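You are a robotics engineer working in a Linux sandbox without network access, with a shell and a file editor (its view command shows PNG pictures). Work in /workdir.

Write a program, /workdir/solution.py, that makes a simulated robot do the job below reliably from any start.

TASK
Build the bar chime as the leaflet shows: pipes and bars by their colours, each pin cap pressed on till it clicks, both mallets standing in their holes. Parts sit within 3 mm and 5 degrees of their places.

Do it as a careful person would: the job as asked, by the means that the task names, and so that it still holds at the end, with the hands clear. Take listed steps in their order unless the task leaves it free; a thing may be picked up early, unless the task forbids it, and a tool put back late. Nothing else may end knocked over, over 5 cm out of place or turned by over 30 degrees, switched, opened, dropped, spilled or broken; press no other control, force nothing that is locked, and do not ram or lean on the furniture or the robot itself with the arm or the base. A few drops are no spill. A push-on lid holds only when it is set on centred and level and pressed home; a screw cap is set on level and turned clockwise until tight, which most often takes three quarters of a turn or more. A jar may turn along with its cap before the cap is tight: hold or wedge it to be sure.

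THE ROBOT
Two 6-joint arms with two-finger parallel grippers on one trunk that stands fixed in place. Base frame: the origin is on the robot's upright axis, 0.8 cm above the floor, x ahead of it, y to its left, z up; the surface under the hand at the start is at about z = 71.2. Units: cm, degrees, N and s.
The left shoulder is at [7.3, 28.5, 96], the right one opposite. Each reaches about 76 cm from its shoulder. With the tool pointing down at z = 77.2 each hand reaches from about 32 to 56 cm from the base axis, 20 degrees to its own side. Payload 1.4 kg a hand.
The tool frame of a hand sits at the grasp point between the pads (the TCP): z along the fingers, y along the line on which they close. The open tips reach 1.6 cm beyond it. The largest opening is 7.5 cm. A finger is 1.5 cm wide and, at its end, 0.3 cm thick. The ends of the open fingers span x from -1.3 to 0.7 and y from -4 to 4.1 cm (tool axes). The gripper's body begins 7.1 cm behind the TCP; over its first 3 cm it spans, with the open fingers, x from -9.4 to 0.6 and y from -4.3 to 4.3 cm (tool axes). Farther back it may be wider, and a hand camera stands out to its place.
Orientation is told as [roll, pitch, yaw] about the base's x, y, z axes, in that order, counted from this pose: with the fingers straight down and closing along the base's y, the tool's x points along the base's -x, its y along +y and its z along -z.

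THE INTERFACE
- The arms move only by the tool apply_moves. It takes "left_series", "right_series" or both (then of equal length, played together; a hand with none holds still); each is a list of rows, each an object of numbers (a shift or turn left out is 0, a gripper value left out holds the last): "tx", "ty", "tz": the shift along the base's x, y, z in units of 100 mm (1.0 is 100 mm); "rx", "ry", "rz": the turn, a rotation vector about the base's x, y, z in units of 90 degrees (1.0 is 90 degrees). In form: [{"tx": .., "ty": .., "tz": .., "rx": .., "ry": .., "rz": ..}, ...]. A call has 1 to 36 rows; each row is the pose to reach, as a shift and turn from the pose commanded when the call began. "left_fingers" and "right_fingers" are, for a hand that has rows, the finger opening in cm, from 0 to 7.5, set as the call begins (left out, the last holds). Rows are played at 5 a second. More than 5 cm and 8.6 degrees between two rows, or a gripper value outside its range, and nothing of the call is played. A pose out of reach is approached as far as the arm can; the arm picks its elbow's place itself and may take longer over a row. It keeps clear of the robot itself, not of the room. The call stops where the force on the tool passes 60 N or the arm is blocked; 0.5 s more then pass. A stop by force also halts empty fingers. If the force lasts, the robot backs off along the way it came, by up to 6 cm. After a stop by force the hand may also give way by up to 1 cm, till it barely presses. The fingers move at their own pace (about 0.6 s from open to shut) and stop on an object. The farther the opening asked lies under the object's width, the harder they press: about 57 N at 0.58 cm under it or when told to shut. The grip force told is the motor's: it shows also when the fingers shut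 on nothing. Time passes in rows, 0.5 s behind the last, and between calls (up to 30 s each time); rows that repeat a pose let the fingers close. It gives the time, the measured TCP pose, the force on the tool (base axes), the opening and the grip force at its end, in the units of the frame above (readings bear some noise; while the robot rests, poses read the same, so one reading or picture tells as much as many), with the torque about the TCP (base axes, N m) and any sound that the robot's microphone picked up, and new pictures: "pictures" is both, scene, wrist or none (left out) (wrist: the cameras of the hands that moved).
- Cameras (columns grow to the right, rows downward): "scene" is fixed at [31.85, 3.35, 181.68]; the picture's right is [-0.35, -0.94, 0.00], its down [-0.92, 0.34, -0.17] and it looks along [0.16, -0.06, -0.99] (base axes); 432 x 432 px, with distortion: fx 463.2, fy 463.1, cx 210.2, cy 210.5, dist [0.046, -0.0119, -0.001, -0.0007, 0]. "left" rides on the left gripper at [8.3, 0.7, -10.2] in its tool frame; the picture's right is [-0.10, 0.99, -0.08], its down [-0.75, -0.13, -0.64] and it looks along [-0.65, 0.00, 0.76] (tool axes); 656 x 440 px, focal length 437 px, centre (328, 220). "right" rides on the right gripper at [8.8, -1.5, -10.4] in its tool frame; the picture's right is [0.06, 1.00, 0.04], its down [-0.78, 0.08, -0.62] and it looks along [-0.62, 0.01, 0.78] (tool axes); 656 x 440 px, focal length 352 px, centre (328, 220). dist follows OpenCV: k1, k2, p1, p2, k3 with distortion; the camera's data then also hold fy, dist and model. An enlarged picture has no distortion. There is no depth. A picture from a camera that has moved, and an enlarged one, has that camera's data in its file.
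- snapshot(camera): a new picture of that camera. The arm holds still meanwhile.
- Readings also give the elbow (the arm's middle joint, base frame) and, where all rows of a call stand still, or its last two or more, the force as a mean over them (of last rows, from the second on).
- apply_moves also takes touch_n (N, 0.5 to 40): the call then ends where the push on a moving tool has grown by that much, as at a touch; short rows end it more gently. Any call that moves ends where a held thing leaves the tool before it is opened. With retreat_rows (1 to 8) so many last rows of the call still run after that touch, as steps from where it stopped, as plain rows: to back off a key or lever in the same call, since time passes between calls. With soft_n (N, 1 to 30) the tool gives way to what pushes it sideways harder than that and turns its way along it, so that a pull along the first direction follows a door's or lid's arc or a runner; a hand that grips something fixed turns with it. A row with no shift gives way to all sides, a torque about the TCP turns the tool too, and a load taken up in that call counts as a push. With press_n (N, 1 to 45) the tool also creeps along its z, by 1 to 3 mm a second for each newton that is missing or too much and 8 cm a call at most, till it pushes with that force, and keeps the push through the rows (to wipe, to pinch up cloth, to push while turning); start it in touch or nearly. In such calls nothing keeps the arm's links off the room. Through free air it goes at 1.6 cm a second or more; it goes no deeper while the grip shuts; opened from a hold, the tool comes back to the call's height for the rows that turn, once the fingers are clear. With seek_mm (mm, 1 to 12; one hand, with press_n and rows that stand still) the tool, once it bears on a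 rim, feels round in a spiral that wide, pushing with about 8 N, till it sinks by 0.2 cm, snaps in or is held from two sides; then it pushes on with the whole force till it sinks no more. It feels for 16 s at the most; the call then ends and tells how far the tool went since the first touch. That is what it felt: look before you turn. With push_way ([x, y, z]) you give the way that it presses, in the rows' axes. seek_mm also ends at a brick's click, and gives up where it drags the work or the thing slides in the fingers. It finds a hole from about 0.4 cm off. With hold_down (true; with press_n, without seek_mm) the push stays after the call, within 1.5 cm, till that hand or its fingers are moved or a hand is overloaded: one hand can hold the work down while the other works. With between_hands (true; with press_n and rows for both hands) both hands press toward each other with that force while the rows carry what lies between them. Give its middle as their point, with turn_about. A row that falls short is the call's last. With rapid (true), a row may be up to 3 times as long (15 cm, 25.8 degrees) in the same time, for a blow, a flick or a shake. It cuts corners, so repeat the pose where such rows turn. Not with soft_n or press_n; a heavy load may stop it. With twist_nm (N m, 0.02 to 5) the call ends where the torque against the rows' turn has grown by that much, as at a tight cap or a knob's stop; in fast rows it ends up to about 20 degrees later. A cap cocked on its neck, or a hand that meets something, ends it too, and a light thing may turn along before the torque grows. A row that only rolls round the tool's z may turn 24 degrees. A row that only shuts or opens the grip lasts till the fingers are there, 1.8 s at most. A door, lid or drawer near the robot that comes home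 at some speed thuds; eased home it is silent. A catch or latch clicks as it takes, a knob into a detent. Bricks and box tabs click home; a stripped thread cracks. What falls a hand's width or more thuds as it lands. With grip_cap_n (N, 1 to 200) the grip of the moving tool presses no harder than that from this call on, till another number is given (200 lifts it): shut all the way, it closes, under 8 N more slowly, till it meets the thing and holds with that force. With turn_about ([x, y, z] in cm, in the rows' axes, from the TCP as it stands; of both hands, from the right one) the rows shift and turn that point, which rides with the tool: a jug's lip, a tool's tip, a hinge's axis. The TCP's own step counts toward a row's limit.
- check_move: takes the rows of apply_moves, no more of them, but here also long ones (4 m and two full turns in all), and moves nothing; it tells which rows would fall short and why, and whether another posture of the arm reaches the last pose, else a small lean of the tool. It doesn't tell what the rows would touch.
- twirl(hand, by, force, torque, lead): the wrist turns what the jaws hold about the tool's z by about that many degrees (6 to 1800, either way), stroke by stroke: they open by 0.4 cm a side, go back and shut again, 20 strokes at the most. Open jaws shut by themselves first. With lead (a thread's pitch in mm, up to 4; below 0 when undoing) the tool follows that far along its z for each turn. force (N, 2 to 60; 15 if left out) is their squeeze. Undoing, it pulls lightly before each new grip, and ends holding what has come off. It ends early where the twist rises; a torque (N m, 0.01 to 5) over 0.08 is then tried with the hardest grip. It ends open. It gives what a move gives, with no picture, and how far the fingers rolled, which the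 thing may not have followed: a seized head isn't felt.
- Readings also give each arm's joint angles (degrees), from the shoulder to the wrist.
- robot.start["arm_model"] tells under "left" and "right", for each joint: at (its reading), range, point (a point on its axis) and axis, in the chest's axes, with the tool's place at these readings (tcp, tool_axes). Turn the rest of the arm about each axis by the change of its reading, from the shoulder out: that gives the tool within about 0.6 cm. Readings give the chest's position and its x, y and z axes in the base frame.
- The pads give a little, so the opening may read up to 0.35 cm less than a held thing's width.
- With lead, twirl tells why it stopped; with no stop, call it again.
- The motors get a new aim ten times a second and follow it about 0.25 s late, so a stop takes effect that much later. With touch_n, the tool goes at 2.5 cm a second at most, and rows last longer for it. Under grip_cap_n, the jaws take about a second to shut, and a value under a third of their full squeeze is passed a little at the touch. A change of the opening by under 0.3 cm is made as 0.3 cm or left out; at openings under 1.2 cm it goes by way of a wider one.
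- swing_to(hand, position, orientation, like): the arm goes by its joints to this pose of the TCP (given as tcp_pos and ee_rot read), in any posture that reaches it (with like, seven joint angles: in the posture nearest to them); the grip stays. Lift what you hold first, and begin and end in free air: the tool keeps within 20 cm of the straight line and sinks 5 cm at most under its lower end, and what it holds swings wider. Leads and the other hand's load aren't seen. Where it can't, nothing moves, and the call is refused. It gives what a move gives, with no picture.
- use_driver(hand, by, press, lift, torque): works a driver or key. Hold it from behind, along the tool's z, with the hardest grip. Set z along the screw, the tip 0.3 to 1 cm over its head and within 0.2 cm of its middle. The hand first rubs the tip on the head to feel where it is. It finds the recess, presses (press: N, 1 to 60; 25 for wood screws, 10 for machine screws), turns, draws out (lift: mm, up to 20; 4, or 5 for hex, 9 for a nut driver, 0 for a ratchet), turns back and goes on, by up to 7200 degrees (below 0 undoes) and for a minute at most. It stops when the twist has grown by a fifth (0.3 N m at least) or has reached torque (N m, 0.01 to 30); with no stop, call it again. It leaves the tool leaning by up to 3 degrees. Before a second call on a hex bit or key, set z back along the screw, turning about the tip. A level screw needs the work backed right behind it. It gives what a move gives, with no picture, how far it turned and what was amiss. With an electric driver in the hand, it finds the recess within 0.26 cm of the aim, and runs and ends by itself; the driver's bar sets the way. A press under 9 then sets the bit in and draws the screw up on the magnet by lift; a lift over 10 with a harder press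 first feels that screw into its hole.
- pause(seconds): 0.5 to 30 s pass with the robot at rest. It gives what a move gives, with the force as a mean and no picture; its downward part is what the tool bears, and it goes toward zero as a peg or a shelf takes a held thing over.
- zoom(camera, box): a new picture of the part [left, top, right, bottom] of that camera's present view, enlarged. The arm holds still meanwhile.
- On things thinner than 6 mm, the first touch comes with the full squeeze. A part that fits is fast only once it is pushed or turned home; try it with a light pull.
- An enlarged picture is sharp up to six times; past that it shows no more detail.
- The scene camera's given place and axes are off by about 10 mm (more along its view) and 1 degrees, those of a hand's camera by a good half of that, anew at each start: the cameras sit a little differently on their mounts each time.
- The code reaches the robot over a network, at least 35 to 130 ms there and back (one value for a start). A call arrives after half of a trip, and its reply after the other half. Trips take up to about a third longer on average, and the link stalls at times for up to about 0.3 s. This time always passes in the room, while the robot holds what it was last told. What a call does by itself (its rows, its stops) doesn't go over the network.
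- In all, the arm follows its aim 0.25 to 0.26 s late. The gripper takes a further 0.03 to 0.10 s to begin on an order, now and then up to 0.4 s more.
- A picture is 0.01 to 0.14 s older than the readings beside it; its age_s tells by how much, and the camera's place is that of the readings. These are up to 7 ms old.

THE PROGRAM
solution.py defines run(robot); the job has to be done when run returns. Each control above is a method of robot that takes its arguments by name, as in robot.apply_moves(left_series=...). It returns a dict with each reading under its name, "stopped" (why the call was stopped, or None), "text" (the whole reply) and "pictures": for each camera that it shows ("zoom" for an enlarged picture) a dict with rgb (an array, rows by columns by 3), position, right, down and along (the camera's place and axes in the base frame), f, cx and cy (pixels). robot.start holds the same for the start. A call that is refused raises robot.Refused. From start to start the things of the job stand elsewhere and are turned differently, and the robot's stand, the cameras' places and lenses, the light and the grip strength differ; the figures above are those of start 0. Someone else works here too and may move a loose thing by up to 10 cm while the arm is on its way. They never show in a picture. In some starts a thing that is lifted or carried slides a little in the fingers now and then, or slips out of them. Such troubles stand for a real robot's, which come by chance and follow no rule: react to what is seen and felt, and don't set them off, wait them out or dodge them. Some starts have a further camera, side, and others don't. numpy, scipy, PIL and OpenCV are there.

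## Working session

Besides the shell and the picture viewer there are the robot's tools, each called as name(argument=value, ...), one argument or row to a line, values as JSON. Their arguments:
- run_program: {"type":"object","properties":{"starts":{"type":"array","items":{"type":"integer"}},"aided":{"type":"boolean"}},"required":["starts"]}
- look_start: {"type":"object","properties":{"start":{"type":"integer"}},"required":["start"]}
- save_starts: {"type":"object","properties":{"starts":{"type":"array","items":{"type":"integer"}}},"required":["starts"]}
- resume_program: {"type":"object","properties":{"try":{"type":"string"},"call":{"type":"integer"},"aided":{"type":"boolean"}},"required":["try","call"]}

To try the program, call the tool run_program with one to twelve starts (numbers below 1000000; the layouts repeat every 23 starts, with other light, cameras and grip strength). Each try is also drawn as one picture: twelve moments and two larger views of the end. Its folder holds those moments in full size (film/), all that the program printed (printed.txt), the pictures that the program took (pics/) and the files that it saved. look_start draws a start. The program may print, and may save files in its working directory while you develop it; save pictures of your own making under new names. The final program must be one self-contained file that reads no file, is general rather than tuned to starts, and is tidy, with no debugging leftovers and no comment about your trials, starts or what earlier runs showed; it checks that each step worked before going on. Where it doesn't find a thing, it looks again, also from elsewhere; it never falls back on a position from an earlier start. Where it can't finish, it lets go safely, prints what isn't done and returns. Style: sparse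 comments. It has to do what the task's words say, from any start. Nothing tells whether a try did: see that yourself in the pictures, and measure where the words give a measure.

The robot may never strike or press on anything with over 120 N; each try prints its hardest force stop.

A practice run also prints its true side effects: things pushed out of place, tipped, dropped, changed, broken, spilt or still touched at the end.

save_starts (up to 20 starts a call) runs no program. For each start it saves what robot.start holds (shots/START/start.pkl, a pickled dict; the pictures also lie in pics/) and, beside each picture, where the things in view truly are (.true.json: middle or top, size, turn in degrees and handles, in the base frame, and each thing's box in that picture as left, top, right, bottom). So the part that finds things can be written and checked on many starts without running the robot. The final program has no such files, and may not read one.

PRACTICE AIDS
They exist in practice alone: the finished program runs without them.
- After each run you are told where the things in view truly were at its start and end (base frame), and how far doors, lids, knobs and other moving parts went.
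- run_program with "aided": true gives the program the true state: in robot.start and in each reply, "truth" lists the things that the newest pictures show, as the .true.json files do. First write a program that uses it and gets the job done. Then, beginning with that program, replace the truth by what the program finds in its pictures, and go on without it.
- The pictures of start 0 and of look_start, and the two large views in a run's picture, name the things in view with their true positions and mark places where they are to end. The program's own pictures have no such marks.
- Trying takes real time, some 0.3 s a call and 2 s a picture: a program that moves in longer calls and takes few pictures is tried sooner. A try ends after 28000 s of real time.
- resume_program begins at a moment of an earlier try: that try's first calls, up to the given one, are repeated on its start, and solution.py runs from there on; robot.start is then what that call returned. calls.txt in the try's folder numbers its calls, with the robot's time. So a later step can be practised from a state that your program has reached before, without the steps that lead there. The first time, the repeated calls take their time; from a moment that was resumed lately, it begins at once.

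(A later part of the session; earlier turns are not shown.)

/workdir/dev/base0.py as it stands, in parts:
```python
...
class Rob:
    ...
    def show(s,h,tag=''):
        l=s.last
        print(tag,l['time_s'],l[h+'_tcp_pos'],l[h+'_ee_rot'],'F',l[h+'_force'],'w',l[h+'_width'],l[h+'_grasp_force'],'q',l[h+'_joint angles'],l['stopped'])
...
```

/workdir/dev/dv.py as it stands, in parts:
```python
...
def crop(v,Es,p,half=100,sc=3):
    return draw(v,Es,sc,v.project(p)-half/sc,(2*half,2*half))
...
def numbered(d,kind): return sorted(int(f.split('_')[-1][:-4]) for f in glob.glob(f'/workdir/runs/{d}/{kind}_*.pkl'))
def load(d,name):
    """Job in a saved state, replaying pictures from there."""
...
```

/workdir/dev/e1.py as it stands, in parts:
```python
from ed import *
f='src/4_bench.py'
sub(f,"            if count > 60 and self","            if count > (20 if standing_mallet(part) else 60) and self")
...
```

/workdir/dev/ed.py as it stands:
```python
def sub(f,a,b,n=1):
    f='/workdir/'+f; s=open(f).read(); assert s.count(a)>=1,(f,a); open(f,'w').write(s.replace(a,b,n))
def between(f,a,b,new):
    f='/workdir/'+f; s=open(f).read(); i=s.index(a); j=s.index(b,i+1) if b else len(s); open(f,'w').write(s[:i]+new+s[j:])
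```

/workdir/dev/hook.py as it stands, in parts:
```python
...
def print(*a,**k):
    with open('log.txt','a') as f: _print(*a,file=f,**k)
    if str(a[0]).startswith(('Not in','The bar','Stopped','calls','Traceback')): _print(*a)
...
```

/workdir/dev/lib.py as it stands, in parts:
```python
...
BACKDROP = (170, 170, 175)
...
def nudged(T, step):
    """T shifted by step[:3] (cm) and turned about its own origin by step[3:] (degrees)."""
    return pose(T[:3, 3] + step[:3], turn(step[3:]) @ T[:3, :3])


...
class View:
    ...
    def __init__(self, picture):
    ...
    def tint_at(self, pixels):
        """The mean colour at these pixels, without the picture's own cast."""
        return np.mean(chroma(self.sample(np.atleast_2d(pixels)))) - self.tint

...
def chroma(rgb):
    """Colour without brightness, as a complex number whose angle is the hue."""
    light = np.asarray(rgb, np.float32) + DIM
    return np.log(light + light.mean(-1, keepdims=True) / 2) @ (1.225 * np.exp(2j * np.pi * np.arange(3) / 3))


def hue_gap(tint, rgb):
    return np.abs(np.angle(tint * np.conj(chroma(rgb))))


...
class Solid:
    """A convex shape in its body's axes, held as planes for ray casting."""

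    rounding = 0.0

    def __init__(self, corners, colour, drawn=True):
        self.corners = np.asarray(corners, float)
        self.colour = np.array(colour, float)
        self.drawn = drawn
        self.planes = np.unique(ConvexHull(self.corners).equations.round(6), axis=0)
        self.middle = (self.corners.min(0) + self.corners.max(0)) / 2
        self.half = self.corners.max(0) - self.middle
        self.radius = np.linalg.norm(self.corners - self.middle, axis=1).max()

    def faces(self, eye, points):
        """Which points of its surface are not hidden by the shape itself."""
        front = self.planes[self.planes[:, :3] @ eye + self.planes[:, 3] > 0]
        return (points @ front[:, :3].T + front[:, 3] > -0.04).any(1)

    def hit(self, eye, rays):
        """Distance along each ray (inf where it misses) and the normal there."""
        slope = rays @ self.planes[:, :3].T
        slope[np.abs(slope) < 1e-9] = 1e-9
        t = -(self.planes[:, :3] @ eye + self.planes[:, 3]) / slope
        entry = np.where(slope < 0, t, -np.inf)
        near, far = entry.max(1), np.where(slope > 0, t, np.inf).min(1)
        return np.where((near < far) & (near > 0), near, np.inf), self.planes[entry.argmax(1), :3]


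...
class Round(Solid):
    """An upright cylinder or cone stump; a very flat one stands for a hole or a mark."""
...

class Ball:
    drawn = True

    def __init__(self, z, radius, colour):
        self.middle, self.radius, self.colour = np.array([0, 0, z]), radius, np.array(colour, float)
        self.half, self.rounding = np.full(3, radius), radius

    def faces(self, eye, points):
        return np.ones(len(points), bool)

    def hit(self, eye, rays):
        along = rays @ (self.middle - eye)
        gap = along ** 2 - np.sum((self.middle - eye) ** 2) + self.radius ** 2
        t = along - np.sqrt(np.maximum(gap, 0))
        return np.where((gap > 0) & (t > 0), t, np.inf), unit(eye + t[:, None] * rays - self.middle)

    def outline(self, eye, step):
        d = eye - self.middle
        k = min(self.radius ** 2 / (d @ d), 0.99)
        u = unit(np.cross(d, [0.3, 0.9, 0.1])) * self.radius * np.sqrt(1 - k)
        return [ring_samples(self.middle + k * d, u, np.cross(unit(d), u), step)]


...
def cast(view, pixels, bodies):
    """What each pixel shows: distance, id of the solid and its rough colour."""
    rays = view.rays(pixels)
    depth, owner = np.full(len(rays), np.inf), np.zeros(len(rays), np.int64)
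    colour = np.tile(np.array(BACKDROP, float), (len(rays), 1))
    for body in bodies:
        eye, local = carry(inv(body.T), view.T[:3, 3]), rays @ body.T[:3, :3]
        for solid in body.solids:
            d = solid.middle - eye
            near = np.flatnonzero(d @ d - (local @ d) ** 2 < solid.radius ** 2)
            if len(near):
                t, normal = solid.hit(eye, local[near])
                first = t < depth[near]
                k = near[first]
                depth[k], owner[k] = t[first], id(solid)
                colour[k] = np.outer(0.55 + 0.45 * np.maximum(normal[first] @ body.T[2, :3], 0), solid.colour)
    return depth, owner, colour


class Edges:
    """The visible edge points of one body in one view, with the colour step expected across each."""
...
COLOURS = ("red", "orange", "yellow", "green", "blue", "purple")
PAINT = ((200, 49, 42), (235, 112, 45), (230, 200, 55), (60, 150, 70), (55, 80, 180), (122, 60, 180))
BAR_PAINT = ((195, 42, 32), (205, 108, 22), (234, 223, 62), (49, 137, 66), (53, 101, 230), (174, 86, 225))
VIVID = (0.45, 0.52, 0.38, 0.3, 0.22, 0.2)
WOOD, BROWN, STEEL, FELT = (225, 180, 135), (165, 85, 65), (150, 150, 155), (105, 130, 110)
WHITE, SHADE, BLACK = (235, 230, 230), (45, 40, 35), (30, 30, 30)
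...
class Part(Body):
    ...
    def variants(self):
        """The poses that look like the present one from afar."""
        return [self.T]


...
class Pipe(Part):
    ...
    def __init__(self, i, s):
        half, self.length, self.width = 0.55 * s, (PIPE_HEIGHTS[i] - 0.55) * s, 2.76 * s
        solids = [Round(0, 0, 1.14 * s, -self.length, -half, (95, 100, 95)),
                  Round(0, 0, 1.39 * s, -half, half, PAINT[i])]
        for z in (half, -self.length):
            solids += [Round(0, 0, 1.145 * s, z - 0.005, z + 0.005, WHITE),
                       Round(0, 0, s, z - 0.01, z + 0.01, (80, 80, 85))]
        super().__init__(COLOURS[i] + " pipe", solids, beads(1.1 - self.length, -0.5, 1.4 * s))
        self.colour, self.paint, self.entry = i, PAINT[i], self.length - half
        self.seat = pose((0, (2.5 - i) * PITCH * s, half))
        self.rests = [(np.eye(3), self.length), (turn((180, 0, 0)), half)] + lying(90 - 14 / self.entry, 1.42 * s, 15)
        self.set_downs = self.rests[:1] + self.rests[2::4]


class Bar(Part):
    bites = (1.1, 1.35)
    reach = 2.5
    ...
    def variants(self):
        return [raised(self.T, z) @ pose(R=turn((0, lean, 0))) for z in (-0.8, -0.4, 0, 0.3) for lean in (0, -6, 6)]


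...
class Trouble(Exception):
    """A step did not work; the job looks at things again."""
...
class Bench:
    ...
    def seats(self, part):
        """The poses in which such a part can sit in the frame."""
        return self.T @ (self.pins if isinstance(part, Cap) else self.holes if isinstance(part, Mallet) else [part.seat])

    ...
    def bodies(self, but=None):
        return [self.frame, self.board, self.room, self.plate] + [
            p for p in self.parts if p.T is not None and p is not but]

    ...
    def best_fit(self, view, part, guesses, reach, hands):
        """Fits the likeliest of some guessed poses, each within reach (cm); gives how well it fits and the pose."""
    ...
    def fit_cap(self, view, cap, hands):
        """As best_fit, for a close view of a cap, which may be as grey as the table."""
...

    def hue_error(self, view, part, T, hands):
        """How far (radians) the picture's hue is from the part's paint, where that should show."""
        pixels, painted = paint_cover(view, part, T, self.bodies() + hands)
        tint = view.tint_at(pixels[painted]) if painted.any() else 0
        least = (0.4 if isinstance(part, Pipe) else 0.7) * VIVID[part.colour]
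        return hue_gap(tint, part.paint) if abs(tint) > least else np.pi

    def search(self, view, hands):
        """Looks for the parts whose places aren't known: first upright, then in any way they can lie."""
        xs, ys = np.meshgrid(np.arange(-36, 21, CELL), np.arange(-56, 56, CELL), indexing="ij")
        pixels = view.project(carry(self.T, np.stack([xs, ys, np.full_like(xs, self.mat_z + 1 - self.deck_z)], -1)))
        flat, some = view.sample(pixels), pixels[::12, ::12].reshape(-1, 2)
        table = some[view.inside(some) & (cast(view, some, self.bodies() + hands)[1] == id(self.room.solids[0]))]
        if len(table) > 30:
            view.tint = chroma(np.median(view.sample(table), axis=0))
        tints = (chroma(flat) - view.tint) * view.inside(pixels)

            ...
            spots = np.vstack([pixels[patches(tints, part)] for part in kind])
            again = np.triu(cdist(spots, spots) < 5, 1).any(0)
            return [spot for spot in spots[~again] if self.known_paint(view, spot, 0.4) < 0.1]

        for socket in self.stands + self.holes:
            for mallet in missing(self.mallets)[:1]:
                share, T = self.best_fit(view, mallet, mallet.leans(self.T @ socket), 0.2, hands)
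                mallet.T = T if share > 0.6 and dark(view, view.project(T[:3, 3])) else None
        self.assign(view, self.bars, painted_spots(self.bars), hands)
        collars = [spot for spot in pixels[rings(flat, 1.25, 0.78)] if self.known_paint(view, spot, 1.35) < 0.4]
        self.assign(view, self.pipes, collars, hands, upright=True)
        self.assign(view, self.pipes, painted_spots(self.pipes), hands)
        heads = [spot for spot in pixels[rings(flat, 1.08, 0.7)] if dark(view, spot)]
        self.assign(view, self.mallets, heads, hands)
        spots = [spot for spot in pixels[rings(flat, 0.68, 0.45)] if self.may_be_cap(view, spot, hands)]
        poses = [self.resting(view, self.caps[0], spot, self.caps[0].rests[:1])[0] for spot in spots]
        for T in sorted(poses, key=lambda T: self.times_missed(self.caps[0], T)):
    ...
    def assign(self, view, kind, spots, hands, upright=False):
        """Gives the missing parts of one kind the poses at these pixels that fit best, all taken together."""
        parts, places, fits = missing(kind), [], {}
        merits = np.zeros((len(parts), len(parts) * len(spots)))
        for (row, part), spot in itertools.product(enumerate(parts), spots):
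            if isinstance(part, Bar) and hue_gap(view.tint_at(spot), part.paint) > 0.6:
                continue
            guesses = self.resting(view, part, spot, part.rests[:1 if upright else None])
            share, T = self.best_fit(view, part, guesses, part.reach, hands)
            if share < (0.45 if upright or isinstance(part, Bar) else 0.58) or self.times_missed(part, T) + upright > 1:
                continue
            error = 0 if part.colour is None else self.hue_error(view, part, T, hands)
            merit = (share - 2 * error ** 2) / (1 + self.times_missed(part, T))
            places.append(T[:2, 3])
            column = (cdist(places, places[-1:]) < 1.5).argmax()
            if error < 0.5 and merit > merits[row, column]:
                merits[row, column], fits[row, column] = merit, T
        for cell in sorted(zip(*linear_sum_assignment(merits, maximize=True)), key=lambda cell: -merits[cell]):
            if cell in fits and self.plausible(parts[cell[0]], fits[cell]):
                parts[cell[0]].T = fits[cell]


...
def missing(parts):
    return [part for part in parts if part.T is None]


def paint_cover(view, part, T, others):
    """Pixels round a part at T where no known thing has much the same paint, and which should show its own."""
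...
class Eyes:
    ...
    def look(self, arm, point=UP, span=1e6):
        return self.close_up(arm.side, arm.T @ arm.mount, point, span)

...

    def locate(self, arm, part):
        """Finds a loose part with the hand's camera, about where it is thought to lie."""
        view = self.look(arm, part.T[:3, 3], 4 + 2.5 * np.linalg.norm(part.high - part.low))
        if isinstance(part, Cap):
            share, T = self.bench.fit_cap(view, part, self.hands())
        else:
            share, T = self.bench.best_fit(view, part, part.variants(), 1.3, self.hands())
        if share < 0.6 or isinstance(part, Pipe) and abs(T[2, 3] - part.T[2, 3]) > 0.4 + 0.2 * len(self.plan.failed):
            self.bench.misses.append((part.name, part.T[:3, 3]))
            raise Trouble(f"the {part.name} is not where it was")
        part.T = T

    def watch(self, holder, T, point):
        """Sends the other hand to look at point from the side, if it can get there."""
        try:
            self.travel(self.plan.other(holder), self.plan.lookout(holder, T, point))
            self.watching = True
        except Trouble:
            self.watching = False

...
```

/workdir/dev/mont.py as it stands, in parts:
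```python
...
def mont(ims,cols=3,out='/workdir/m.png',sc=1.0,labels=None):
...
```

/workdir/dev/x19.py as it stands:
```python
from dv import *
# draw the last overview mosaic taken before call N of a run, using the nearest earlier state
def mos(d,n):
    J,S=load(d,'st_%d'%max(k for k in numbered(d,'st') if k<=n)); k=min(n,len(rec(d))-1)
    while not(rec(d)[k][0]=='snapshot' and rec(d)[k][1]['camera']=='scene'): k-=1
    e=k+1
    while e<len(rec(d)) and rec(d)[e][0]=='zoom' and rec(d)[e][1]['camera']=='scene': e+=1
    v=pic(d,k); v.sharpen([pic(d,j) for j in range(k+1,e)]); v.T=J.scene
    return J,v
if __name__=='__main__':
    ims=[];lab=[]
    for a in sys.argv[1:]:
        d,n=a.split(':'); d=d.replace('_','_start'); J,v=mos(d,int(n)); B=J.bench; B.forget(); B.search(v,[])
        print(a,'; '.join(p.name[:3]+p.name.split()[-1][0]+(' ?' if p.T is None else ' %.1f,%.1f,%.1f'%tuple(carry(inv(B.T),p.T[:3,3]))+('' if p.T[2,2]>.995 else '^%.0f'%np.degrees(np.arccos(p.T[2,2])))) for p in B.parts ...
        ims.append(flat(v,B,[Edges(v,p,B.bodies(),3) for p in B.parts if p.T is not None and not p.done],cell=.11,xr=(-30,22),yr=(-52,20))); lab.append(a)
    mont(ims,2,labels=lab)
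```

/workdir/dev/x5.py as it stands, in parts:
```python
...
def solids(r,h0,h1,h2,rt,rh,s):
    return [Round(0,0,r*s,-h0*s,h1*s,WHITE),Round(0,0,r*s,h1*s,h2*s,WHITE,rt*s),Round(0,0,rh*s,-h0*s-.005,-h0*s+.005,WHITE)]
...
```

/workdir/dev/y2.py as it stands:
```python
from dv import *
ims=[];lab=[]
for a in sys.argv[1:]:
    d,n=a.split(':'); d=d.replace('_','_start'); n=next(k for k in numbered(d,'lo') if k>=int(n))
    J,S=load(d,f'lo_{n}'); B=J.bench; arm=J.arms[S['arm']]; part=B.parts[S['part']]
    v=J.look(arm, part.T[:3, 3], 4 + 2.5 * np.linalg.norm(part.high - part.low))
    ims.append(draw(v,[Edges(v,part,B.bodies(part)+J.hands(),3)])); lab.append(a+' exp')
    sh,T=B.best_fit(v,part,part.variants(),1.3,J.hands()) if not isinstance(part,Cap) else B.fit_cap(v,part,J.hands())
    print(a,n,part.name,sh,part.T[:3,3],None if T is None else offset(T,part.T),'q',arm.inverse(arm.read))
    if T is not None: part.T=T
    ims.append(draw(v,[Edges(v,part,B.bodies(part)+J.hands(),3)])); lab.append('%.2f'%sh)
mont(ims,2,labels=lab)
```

View /workdir/m.png

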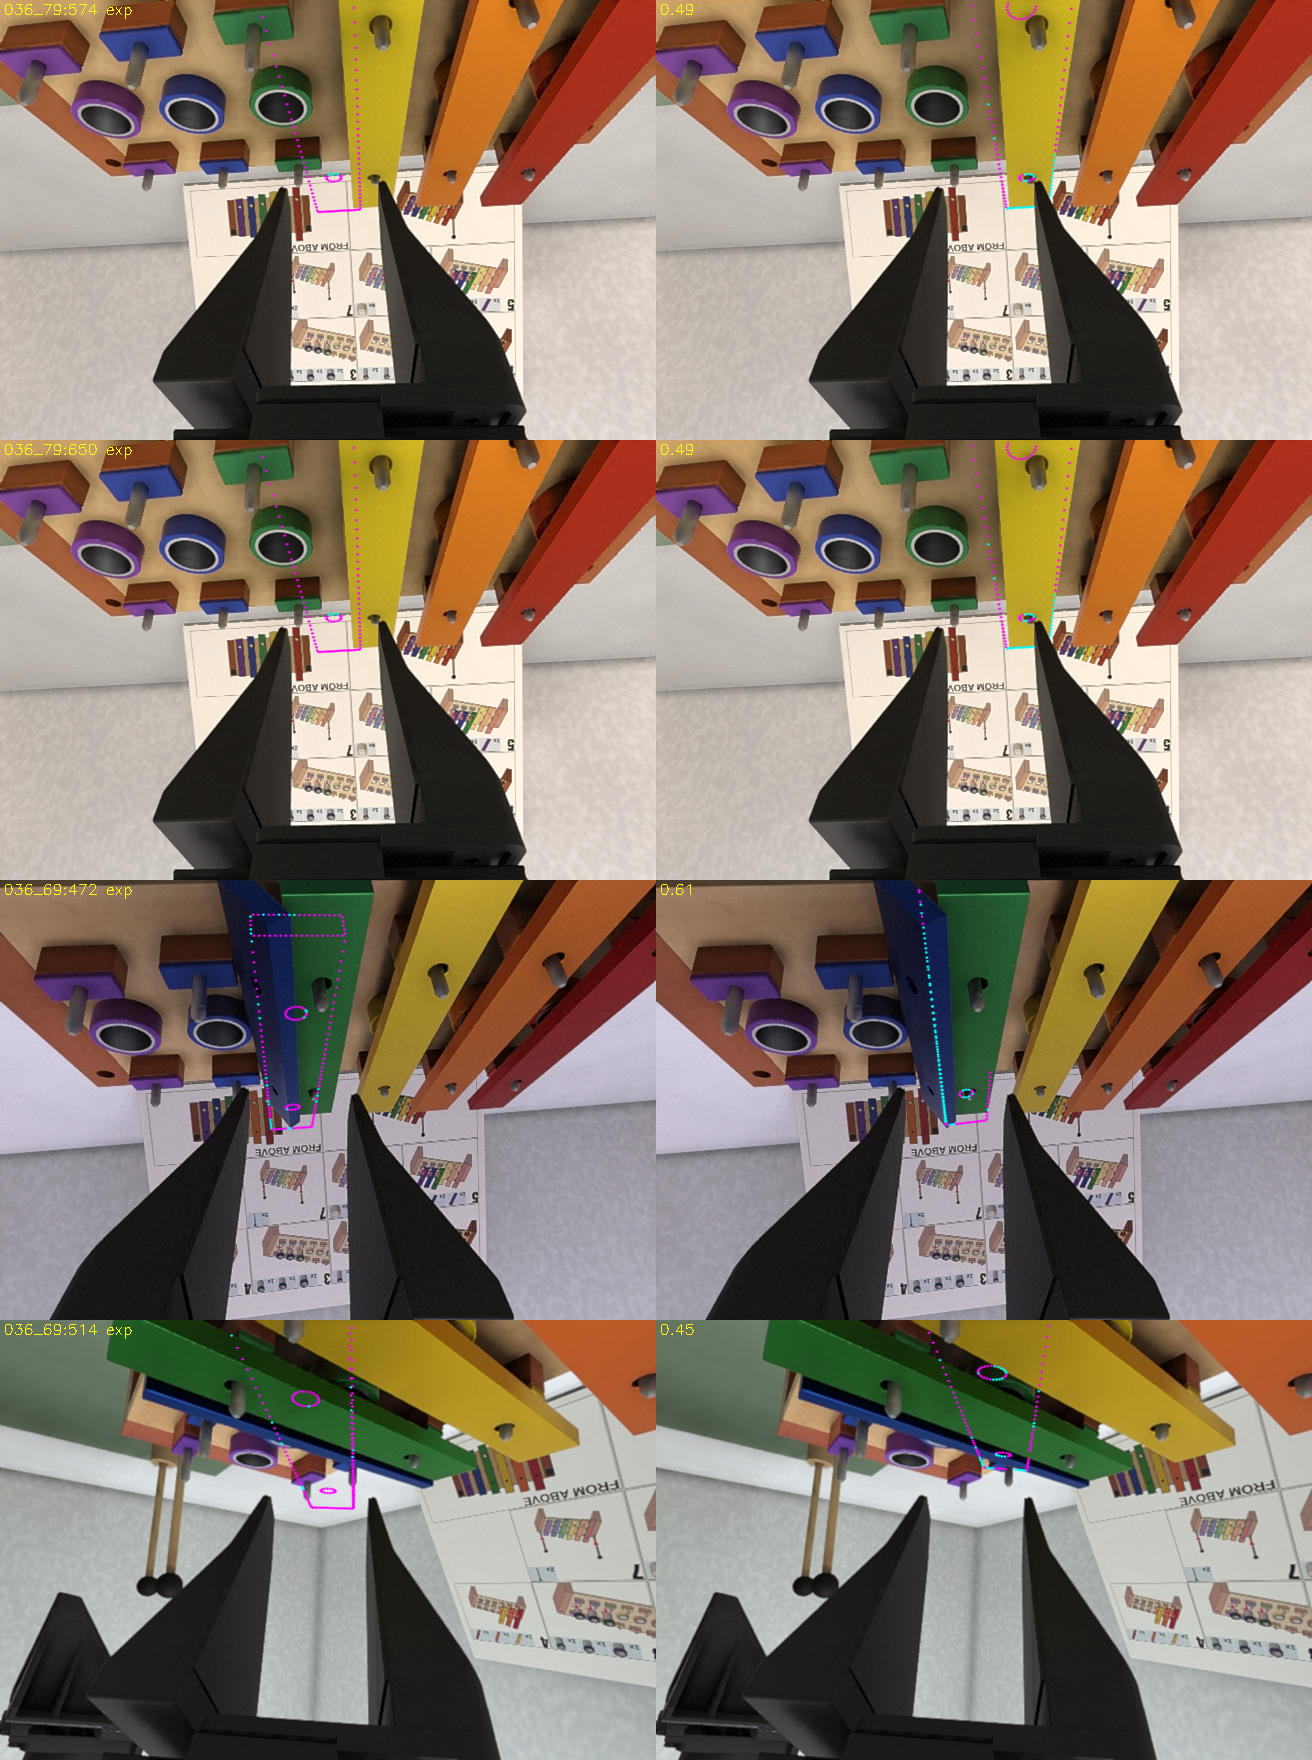

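```bash
cd /workdir/dev && grep -h "SURVEY" ../runs/036_start69/log.txt | sed -n 3,6p | cut -c1-60;  grep -h "SURVEY" ../runs/036_start79/log.txt | sed -n 3,9p | cut -c1-70; python y2.py 036_69:192 036_69:205 036_79:216 036_79:309 036_79:350 | cut -c1-110; python -c "
import cv2;a=cv2.imread('/workdir/m.png');cv2.imwrite('/workdir/m.png',cv2.resize(a,None,fx=.7,fy=.7,interpolation=cv2.INTER_AREA))"
```

```text
SURVEY 192 blup 0,-6,0.6; purp -16,-36,-4.9; redb -13,26,-6.
SURVEY 205 blup 0,-6,0.6; purp -16,-36,-4.9; redb -13,26,-6.
SURVEY 259 blup 0,-6,0.6; purp -16,-36,-4.9; redb -13,26,-6.
SURVEY 272 blup 0,-6,0.6; purp -16,-36,-4.9; redb -13,26,-6.
SURVEY 216 blup -12,-25,-6.5^86; purp -18,-25,-5.1; redb -14,26,-6.7; 
SURVEY 233 blup -12,-25,-6.5^86; purp -18,-25,-5.1; redb -14,26,-6.7; 
SURVEY 296 blup -12,-25,-6.5^86; purp -18,-25,-5.1; redb -14,26,-6.7; 
SURVEY 328 blup -20,-18,-6.6^86; purp -21,-23,-6.6^84; redb -14,26,-6.
SURVEY 368 purp -21,-23,-6.6^84; redb -14,26,-6.7; orab -14,38,-6.7; y
SURVEY 431 purp -21,-23,-6.6^84; redb -14,26,-6.7; orab -14,38,-6.7; y
SURVEY 481 redb -14,26,-6.7; orab -14,38,-6.7; yelb -14,21,-6.7; greb 
036_69:192 194 blue pipe 0 [56.97  0.36 80.71] None q [ 36.77  44.59 103.8  -36.44 113.15   9.11]
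036_69:205 207 blue pipe 0 [56.97  0.36 80.71] None q [ 41.89  50.54  88.39 -15.94 137.79  27.02]
036_79:216 218 blue pipe 0.5543631333779842 [ 42.98 -12.46  74.4 ] [-0.19  0.02 -0.04  0.09 -0.08  0.26] q [ 2
036_79:309 312 blue pipe 0.3896344525522627 [33.62 -6.07 74.4 ] [-1.04 -0.24  0.06 -0.13 -0.3  -2.61] q [ 20.6
036_79:350 352 purple pipe 0.3856547975824577 [ 33.52 -10.81  74.39] [-0.6  -1.37  0.05  0.76  0.01  6.81] q [
```

View /workdir/m.png

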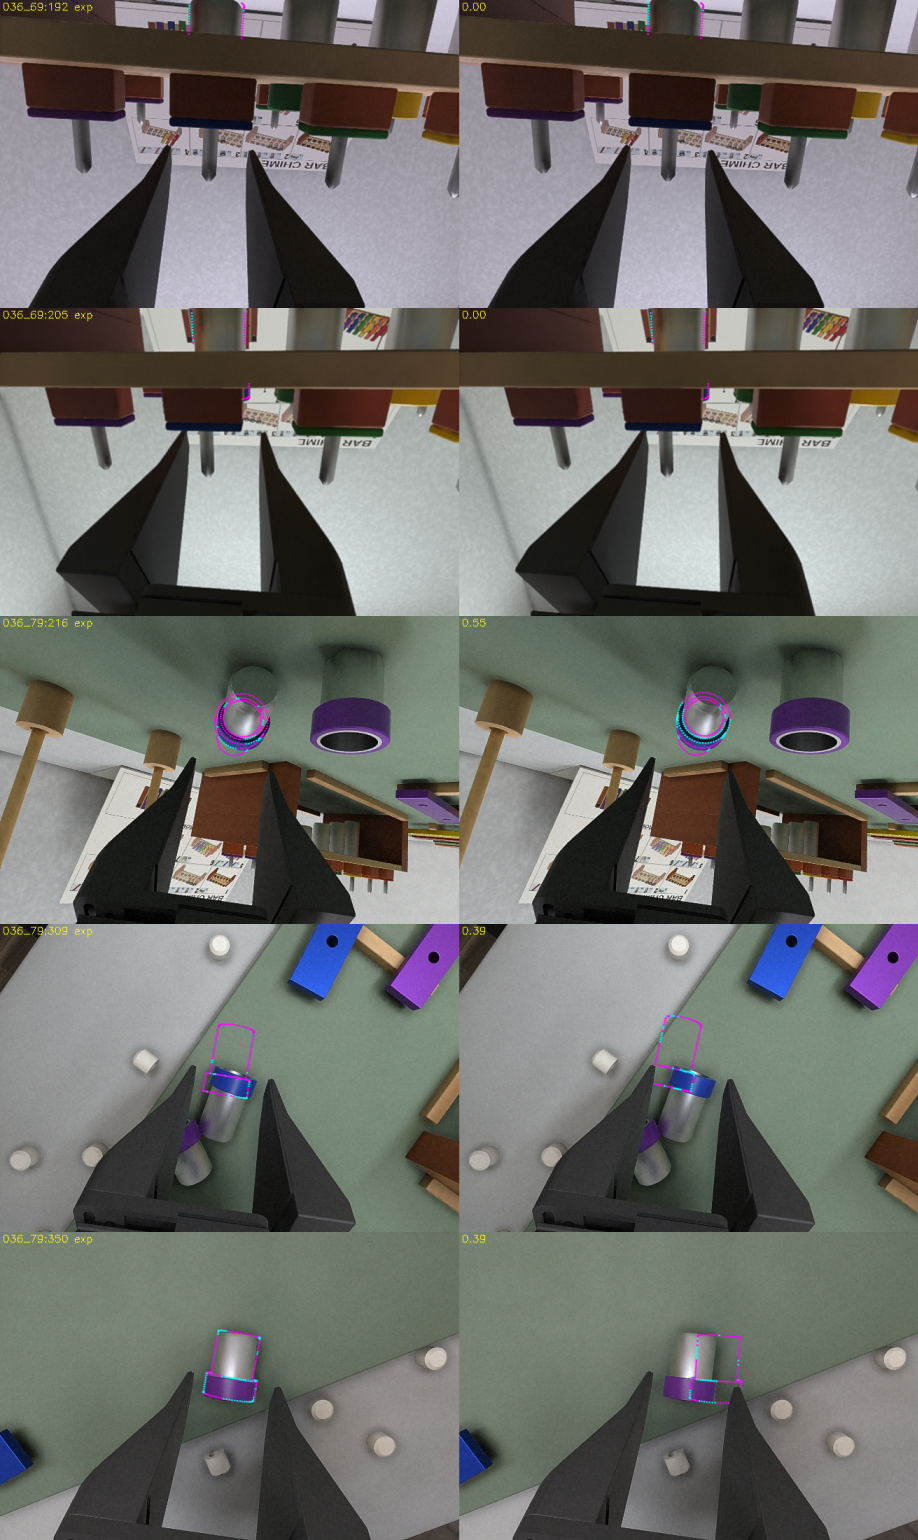

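```bash
cd /workdir/dev && cat ed.py && cat u1.py && python - <<'E'
from lib import *
for c in (FELT,BACKDROP,WHITE,STEEL,(95,100,95),WOOD,SHADE): print(c,abs(chroma(c)))
E
```

```text
def sub(f,a,b,n=1):
    f='/workdir/'+f; s=open(f).read(); assert s.count(a)>=1,(f,a); open(f,'w').write(s.replace(a,b,n))
def between(f,a,b,new):
    f='/workdir/'+f; s=open(f).read(); i=s.index(a); j=s.index(b,i+1) if b else len(s); open(f,'w').write(s[:i]+new+s[j:])
from dv import *
ims=[];lab=[]
for name,v,B in mosaics(sys.argv[1] if len(sys.argv)>1 else '*'):
    t0=time.time(); B.search(v,[]); tr=truth(int(name[4:6])%23); out=[]
    for p in B.parts:
        if p.done: continue
        if p.T is None: out.append('MISSING '+p.name); continue
        c=carry(p.T,(p.low+p.high)/2); E=Edges(v,p,B.bodies(),3); E.match(2)
        d=min([np.linalg.norm(c-t['centre']) for t in tr if set(p.name.split())<=set(t['name'].split())]+[99])
        if isinstance(p,Cap): ims.append(crop(v,[],p.T[:3,3],24,1.2))
        elif d>1.6 or E.support()<.65 or p.T[2,2]<.995: out.append(f"{p.name} {E.support()*100:.0f}"+(f'!{d:.1f}' if d>1.6 else '')+(f'^{np.degrees(np.arccos(p.T[2,2])):.0f}' if p.T[2,2]<.999 else ''))
    print(name,f'{time.time()-t0:.0f}s',*out,sep=' | ')
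mont(ims,30,out='/workdir/m%s.png'%(sys.argv[2] if len(sys.argv)>2 else ''))
(105, 130, 110) 0.14509057052075713
(170, 170, 175) 0.022165811061857874
(235, 230, 230) 0.016720008850095808
(150, 150, 155) 0.024865639209746097
(95, 100, 95) 0.037388122081758735
(225, 180, 135) 0.3346062657629323
(45, 40, 35) 0.13622009385540304
```

```bash
cd /workdir/dev && python - <<'E'
from ed import *
sub('src/2_kit.py','PAINT = ((200, 49, 42), (235','PAINT = ((200, 54, 40), (235')
between('src/4_bench.py','    def hue_error(','    def search(','''    def hue_errors(self, view, part, T, hands):
        """How far (radians) the picture's hue is from each of the six paints, where the part's own should show."""
        pixels, painted = paint_cover(view, part, T, self.bodies(part) + hands)
        tint = view.tint_at(pixels[painted]) if painted.any() else 0
        paints, least = (PAINT, 0.4) if isinstance(part, Pipe) else (BAR_PAINT, 0.7)
        return hue_gap(tint, paints) + np.pi * (abs(tint) < least * VIVID[part.colour])

''')
sub('src/4_bench.py','self.hue_error(view, part, T, hands)\n','self.hue_errors(view, part, T, hands)[part.colour]\n')
sub('src/4_bench.py','''        self.assign(view, self.bars, painted_spots''','''        for part in missing([part for part in self.pipes + self.bars if not part.done][:1]):
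            share, T = self.best_fit(view, part, self.seats(part), 0.2, hands)
            part.T = T if share > 0.6 and self.hue_errors(view, part, T, hands)[part.colour] < 0.35 else None
        self.assign(view, self.bars, painted_spots''')
sub('src/4_bench.py','first upright, then in any way they can lie','in sockets and seats, upright, then in any way they can lie')
between('src/6_eyes.py','    def locate(','    def watch(','''    def locate(self, arm, part):
        """Finds a loose part with the hand's camera, about where it is thought to lie."""
        bench, hands = self.bench, self.hands()
        view = self.look(arm, part.T[:3, 3], 4 + 2.5 * np.linalg.norm(part.high - part.low))
        if isinstance(part, Cap):
            share, T = bench.fit_cap(view, part, hands)
        else:
            share, T = bench.best_fit(view, part, part.variants(), 1.3, hands)
        found = share > 0.6
        if found and isinstance(part, Pipe):  # any pipe would fit the hole
            errors = bench.hue_errors(view, part, T, hands)[part.colour:]
            found = errors[0] < errors.min() + 0.07 + 0.02 * len(self.plan.failed)
        if not found:
            bench.misses.append((part.name, part.T[:3, 3]))
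            raise Trouble(f"the {part.name} is not where it was")
        part.T = T

''')
E
cat ../src/*.py > lib.py; python -c "
from lib import *
print(np.angle(chroma(PAINT)))"
cat > v1.py <<'E'
from dv import *
# lying-pipe locates
ims=[];lab=[]
for d in [x.split('/')[-1] for x in sorted(glob.glob('/workdir/runs/03[2-9]_*')+glob.glob('/workdir/runs/02[358]_*'))]:
    for n in numbered(d,'lo'):
        S=pickle.load(open(f'/workdir/runs/{d}/lo_{n}.pkl','rb'))
        if S['part']>=6 or S['parts'][S['part']][0][2,2]>.9: continue
        J,S=load(d,f'lo_{n}'); B=J.bench; arm=J.arms[S['arm']]; part=B.parts[S['part']]
        v=J.look(arm, part.T[:3, 3], 4 + 2.5 * np.linalg.norm(part.high - part.low)); p=part.T[:3,3]
        sh,T=B.best_fit(v,part,part.variants(),1.3,J.hands())
        if T is not None: part.T=T
        ims.append(crop(v,[Edges(v,part,B.bodies(part)+J.hands(),3)],p,130,1.2)); lab.append(f'{d[:4]}{d[9:]}:{n} {sh:.2f}')
mont(ims,5,labels=lab)
E
python v1.py
```

```text
[ 0.12420587  0.48021072  0.9313335   2.22598607 -2.35068994 -1.46393319]
```

View /workdir/m.png

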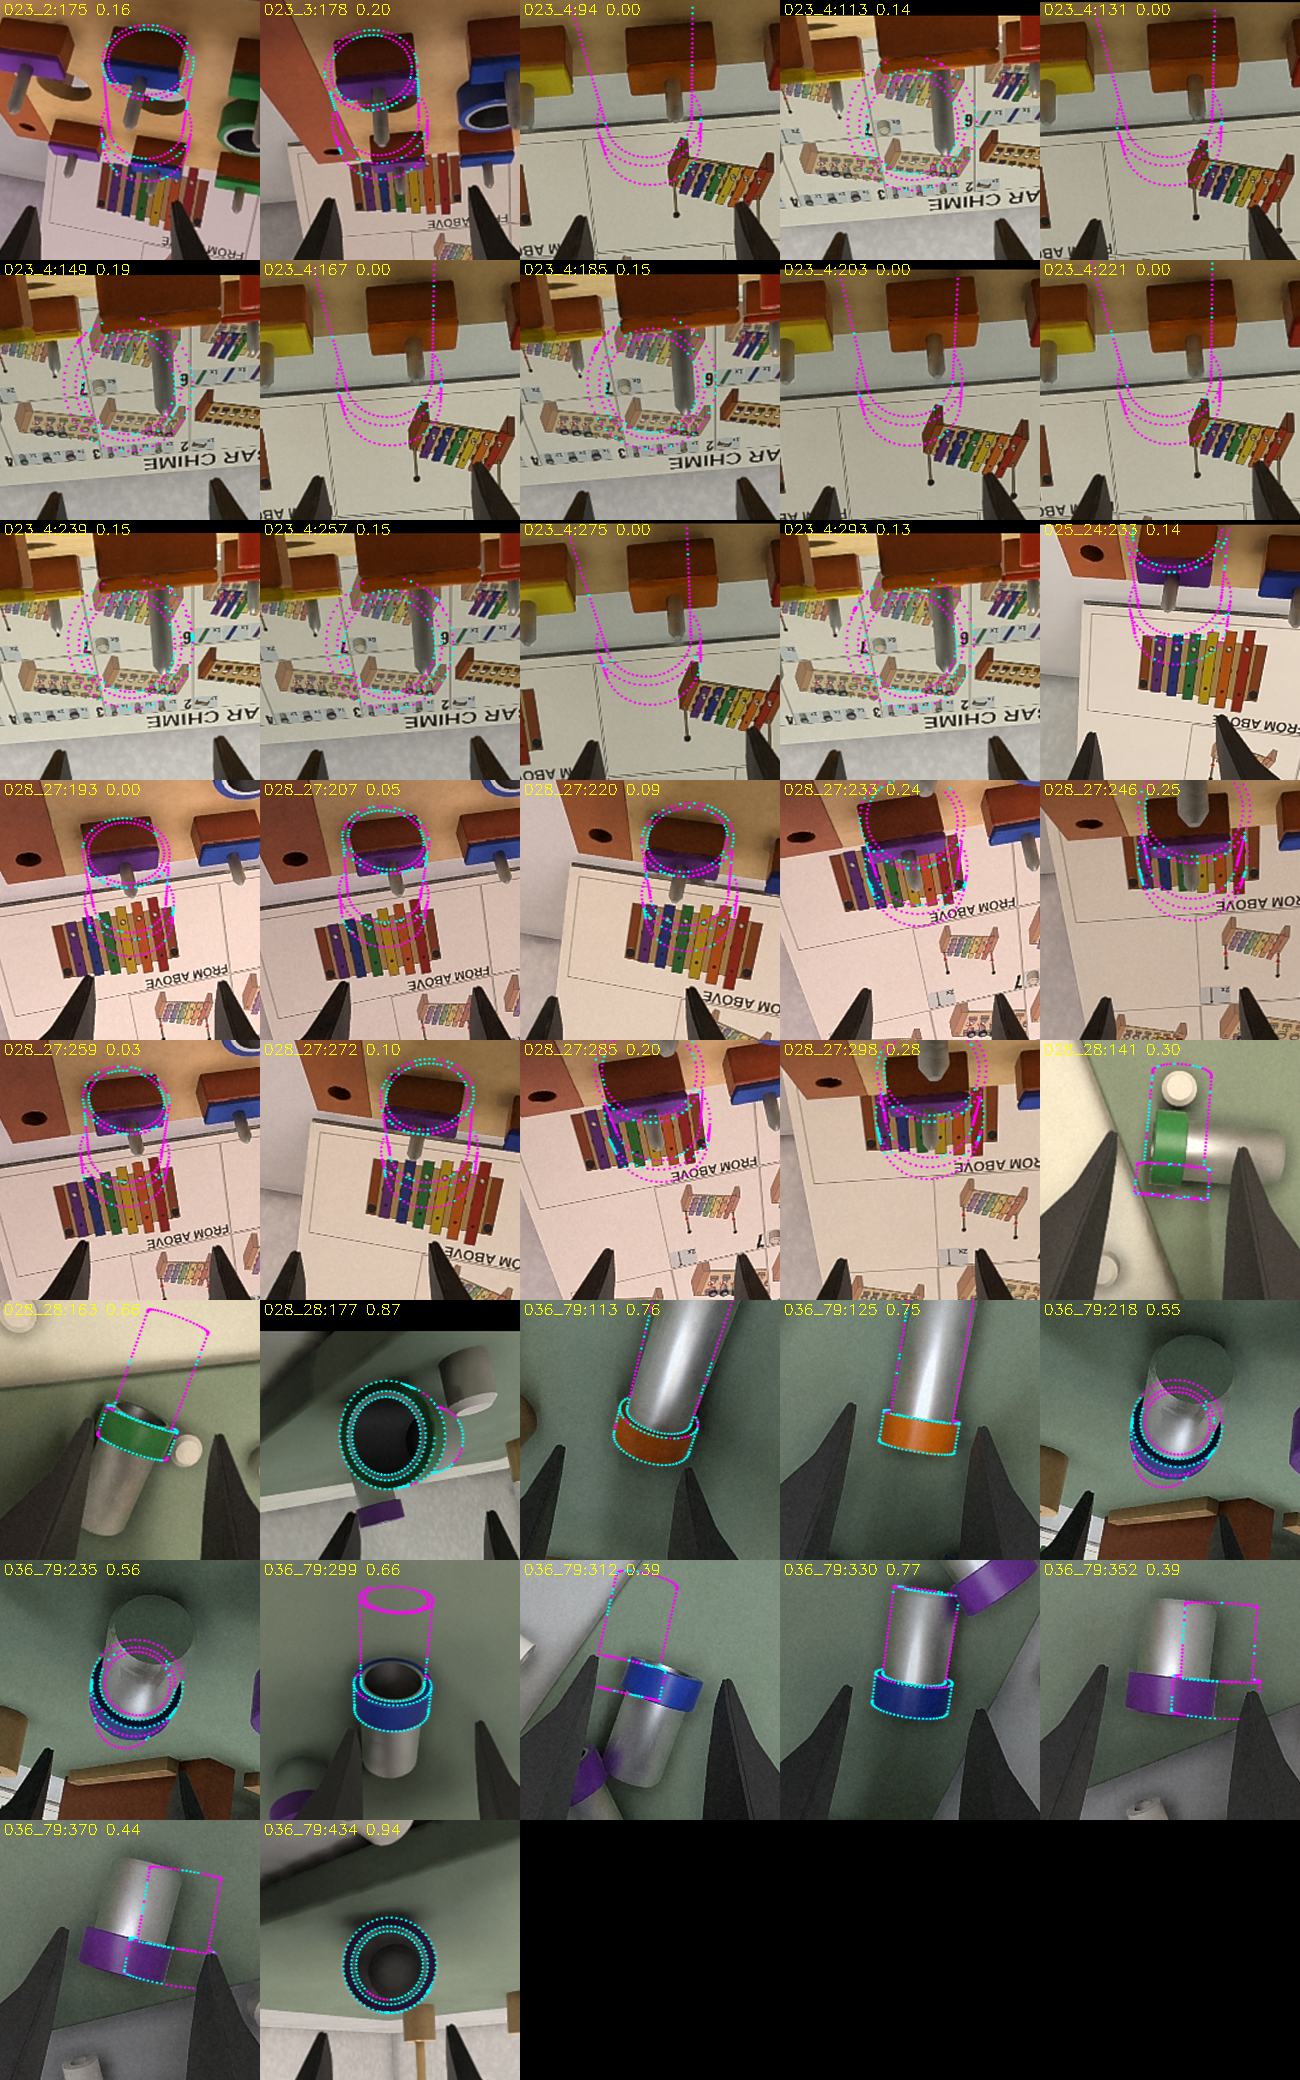

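```bash
cd /workdir/dev && python - <<'E'
from ed import *
sub('src/1_vis.py','    rounding = 0.0\n\n    def __init__(self, corners','    rounding = gleam = 0.0\n\n    def __init__(self, corners')
sub('src/1_vis.py','''held as planes for ray casting."""''','''held as planes for ray casting; gleam brightens it as the body tips over."""''')
sub('src/1_vis.py','class Ball:\n    drawn = True\n','class Ball:\n    drawn, gleam = True, 0.0\n')
sub('src/1_vis.py','''                colour[k] = np.outer(0.55 + 0.45 * np.maximum(normal[first] @ body.T[2, :3], 0), solid.colour)
''','''                light = 0.55 + 0.45 * np.maximum(normal[first] @ body.T[2, :3], 0)
                colour[k] = np.outer(light + solid.gleam * (1 - abs(body.T[2, 2])), solid.colour)
''')
between('src/2_kit.py','        solids = [Round(0, 0, 1.14 * s','        super().__init__(COLOURS[i] + " pipe"','''        solids = [Round(0, 0, 1.14 * s, -self.length, -half, (95, 100, 95)),
                  Round(0, 0, 1.39 * s, -half, half, PAINT[i]),
                  Round(0, 0, 1.145 * s, half - 0.005, half + 0.005, WHITE),
                  Round(0, 0, s, half - 0.01, half + 0.01, (80, 80, 85))]
        solids[0].gleam = 1.1
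''')
sub('src/2_kit.py','''        self.set_downs = self.rests[:1] + self.rests[2::4]
''','''        self.set_downs = self.rests[:1] + self.rests[2::4]

    def variants(self):
        return [nudged(self.T, [0, 0, 0, 0, 0, yaw]) for yaw in range(0, 360, 15 if abs(self.T[2, 2]) < 0.5 else 360)]
''')
sub('dev/v1.py',"glob.glob('/workdir/runs/02[358]_*')","glob.glob('/workdir/runs/028_start28')")
E
cat ../src/*.py > lib.py; python v1.py; cp ../m.png ../m1.png; sed -i 's/xr=(-30,22),yr=(-52,20)/xr=(-30,12),yr=(-48,20)/' x19.py;  python x19.py 028_28:60 036_79:111 036_79:216 036_79:328 036_79:550 036_69:192 | cut -c1-150; grep -m1 SURVEY ../runs/028_start28/log.txt | cut -c1-150
```

```text
028_28:60 redp -7.7,-21.5,-1.1; orap -2.4,-39.3,-2.0; yelp -9.4,-27.0,-2.8; grep -13.6,-29.0,-3.8; blup -12.6,-16.9,-4.4; purp -13.7,-37.1,-5.2; redb 
036_79:111 orap -8.0,-25.1,-6.6^87; yelp -16.4,-33.3,-2.7; grep -4.7,-36.6,-3.7; blup -15.2,-27.9,-4.3; purp -17.8,-24.9,-5.1; redb -13.7,26.4,-6.7; o
036_79:216 blup -11.6,-25.0,-6.5^86; purp -17.8,-24.9,-5.1; redb -13.7,26.4,-6.7; orab -13.7,37.7,-6.7; yelb -13.7,20.7,-6.7; greb -14.3,32.1,-6.7; bl
036_79:328 blup -20.1,-17.8,-6.6^86; purp -21.0,-22.7,-6.6^84; redb -13.7,26.4,-6.7; orab -13.7,37.7,-6.7; yelb -13.7,20.7,-6.7; greb -14.3,32.1,-6.7;
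036_79:550 yelb 0.0,2.1,1.9; greb -14.4,32.1,-6.7; blub -20.7,-2.9,-6.7; purb -14.2,-0.0,-6.7; pinc -21.2,-41.0,-7.1; pinc -24.5,-35.2,-8.4; pinc -26.
036_69:192 blup 0.0,-6.2,0.6; purp -15.7,-35.9,-4.9; redb -13.4,25.8,-6.5; orab -13.4,37.0,-6.6; yelb -13.4,20.2,-6.6; greb -13.4,31.4,-6.6; blub -14.
SURVEY 58 redp -8,-21,-1.1; orap -2,-39,-2.0; yelp -9,-27,-2.8; grep -14,-29,-3.8; blup -13,-17,-4.4; purp -14,-37,-5.2; redb -14,27,-6.8; orab -14,39
```

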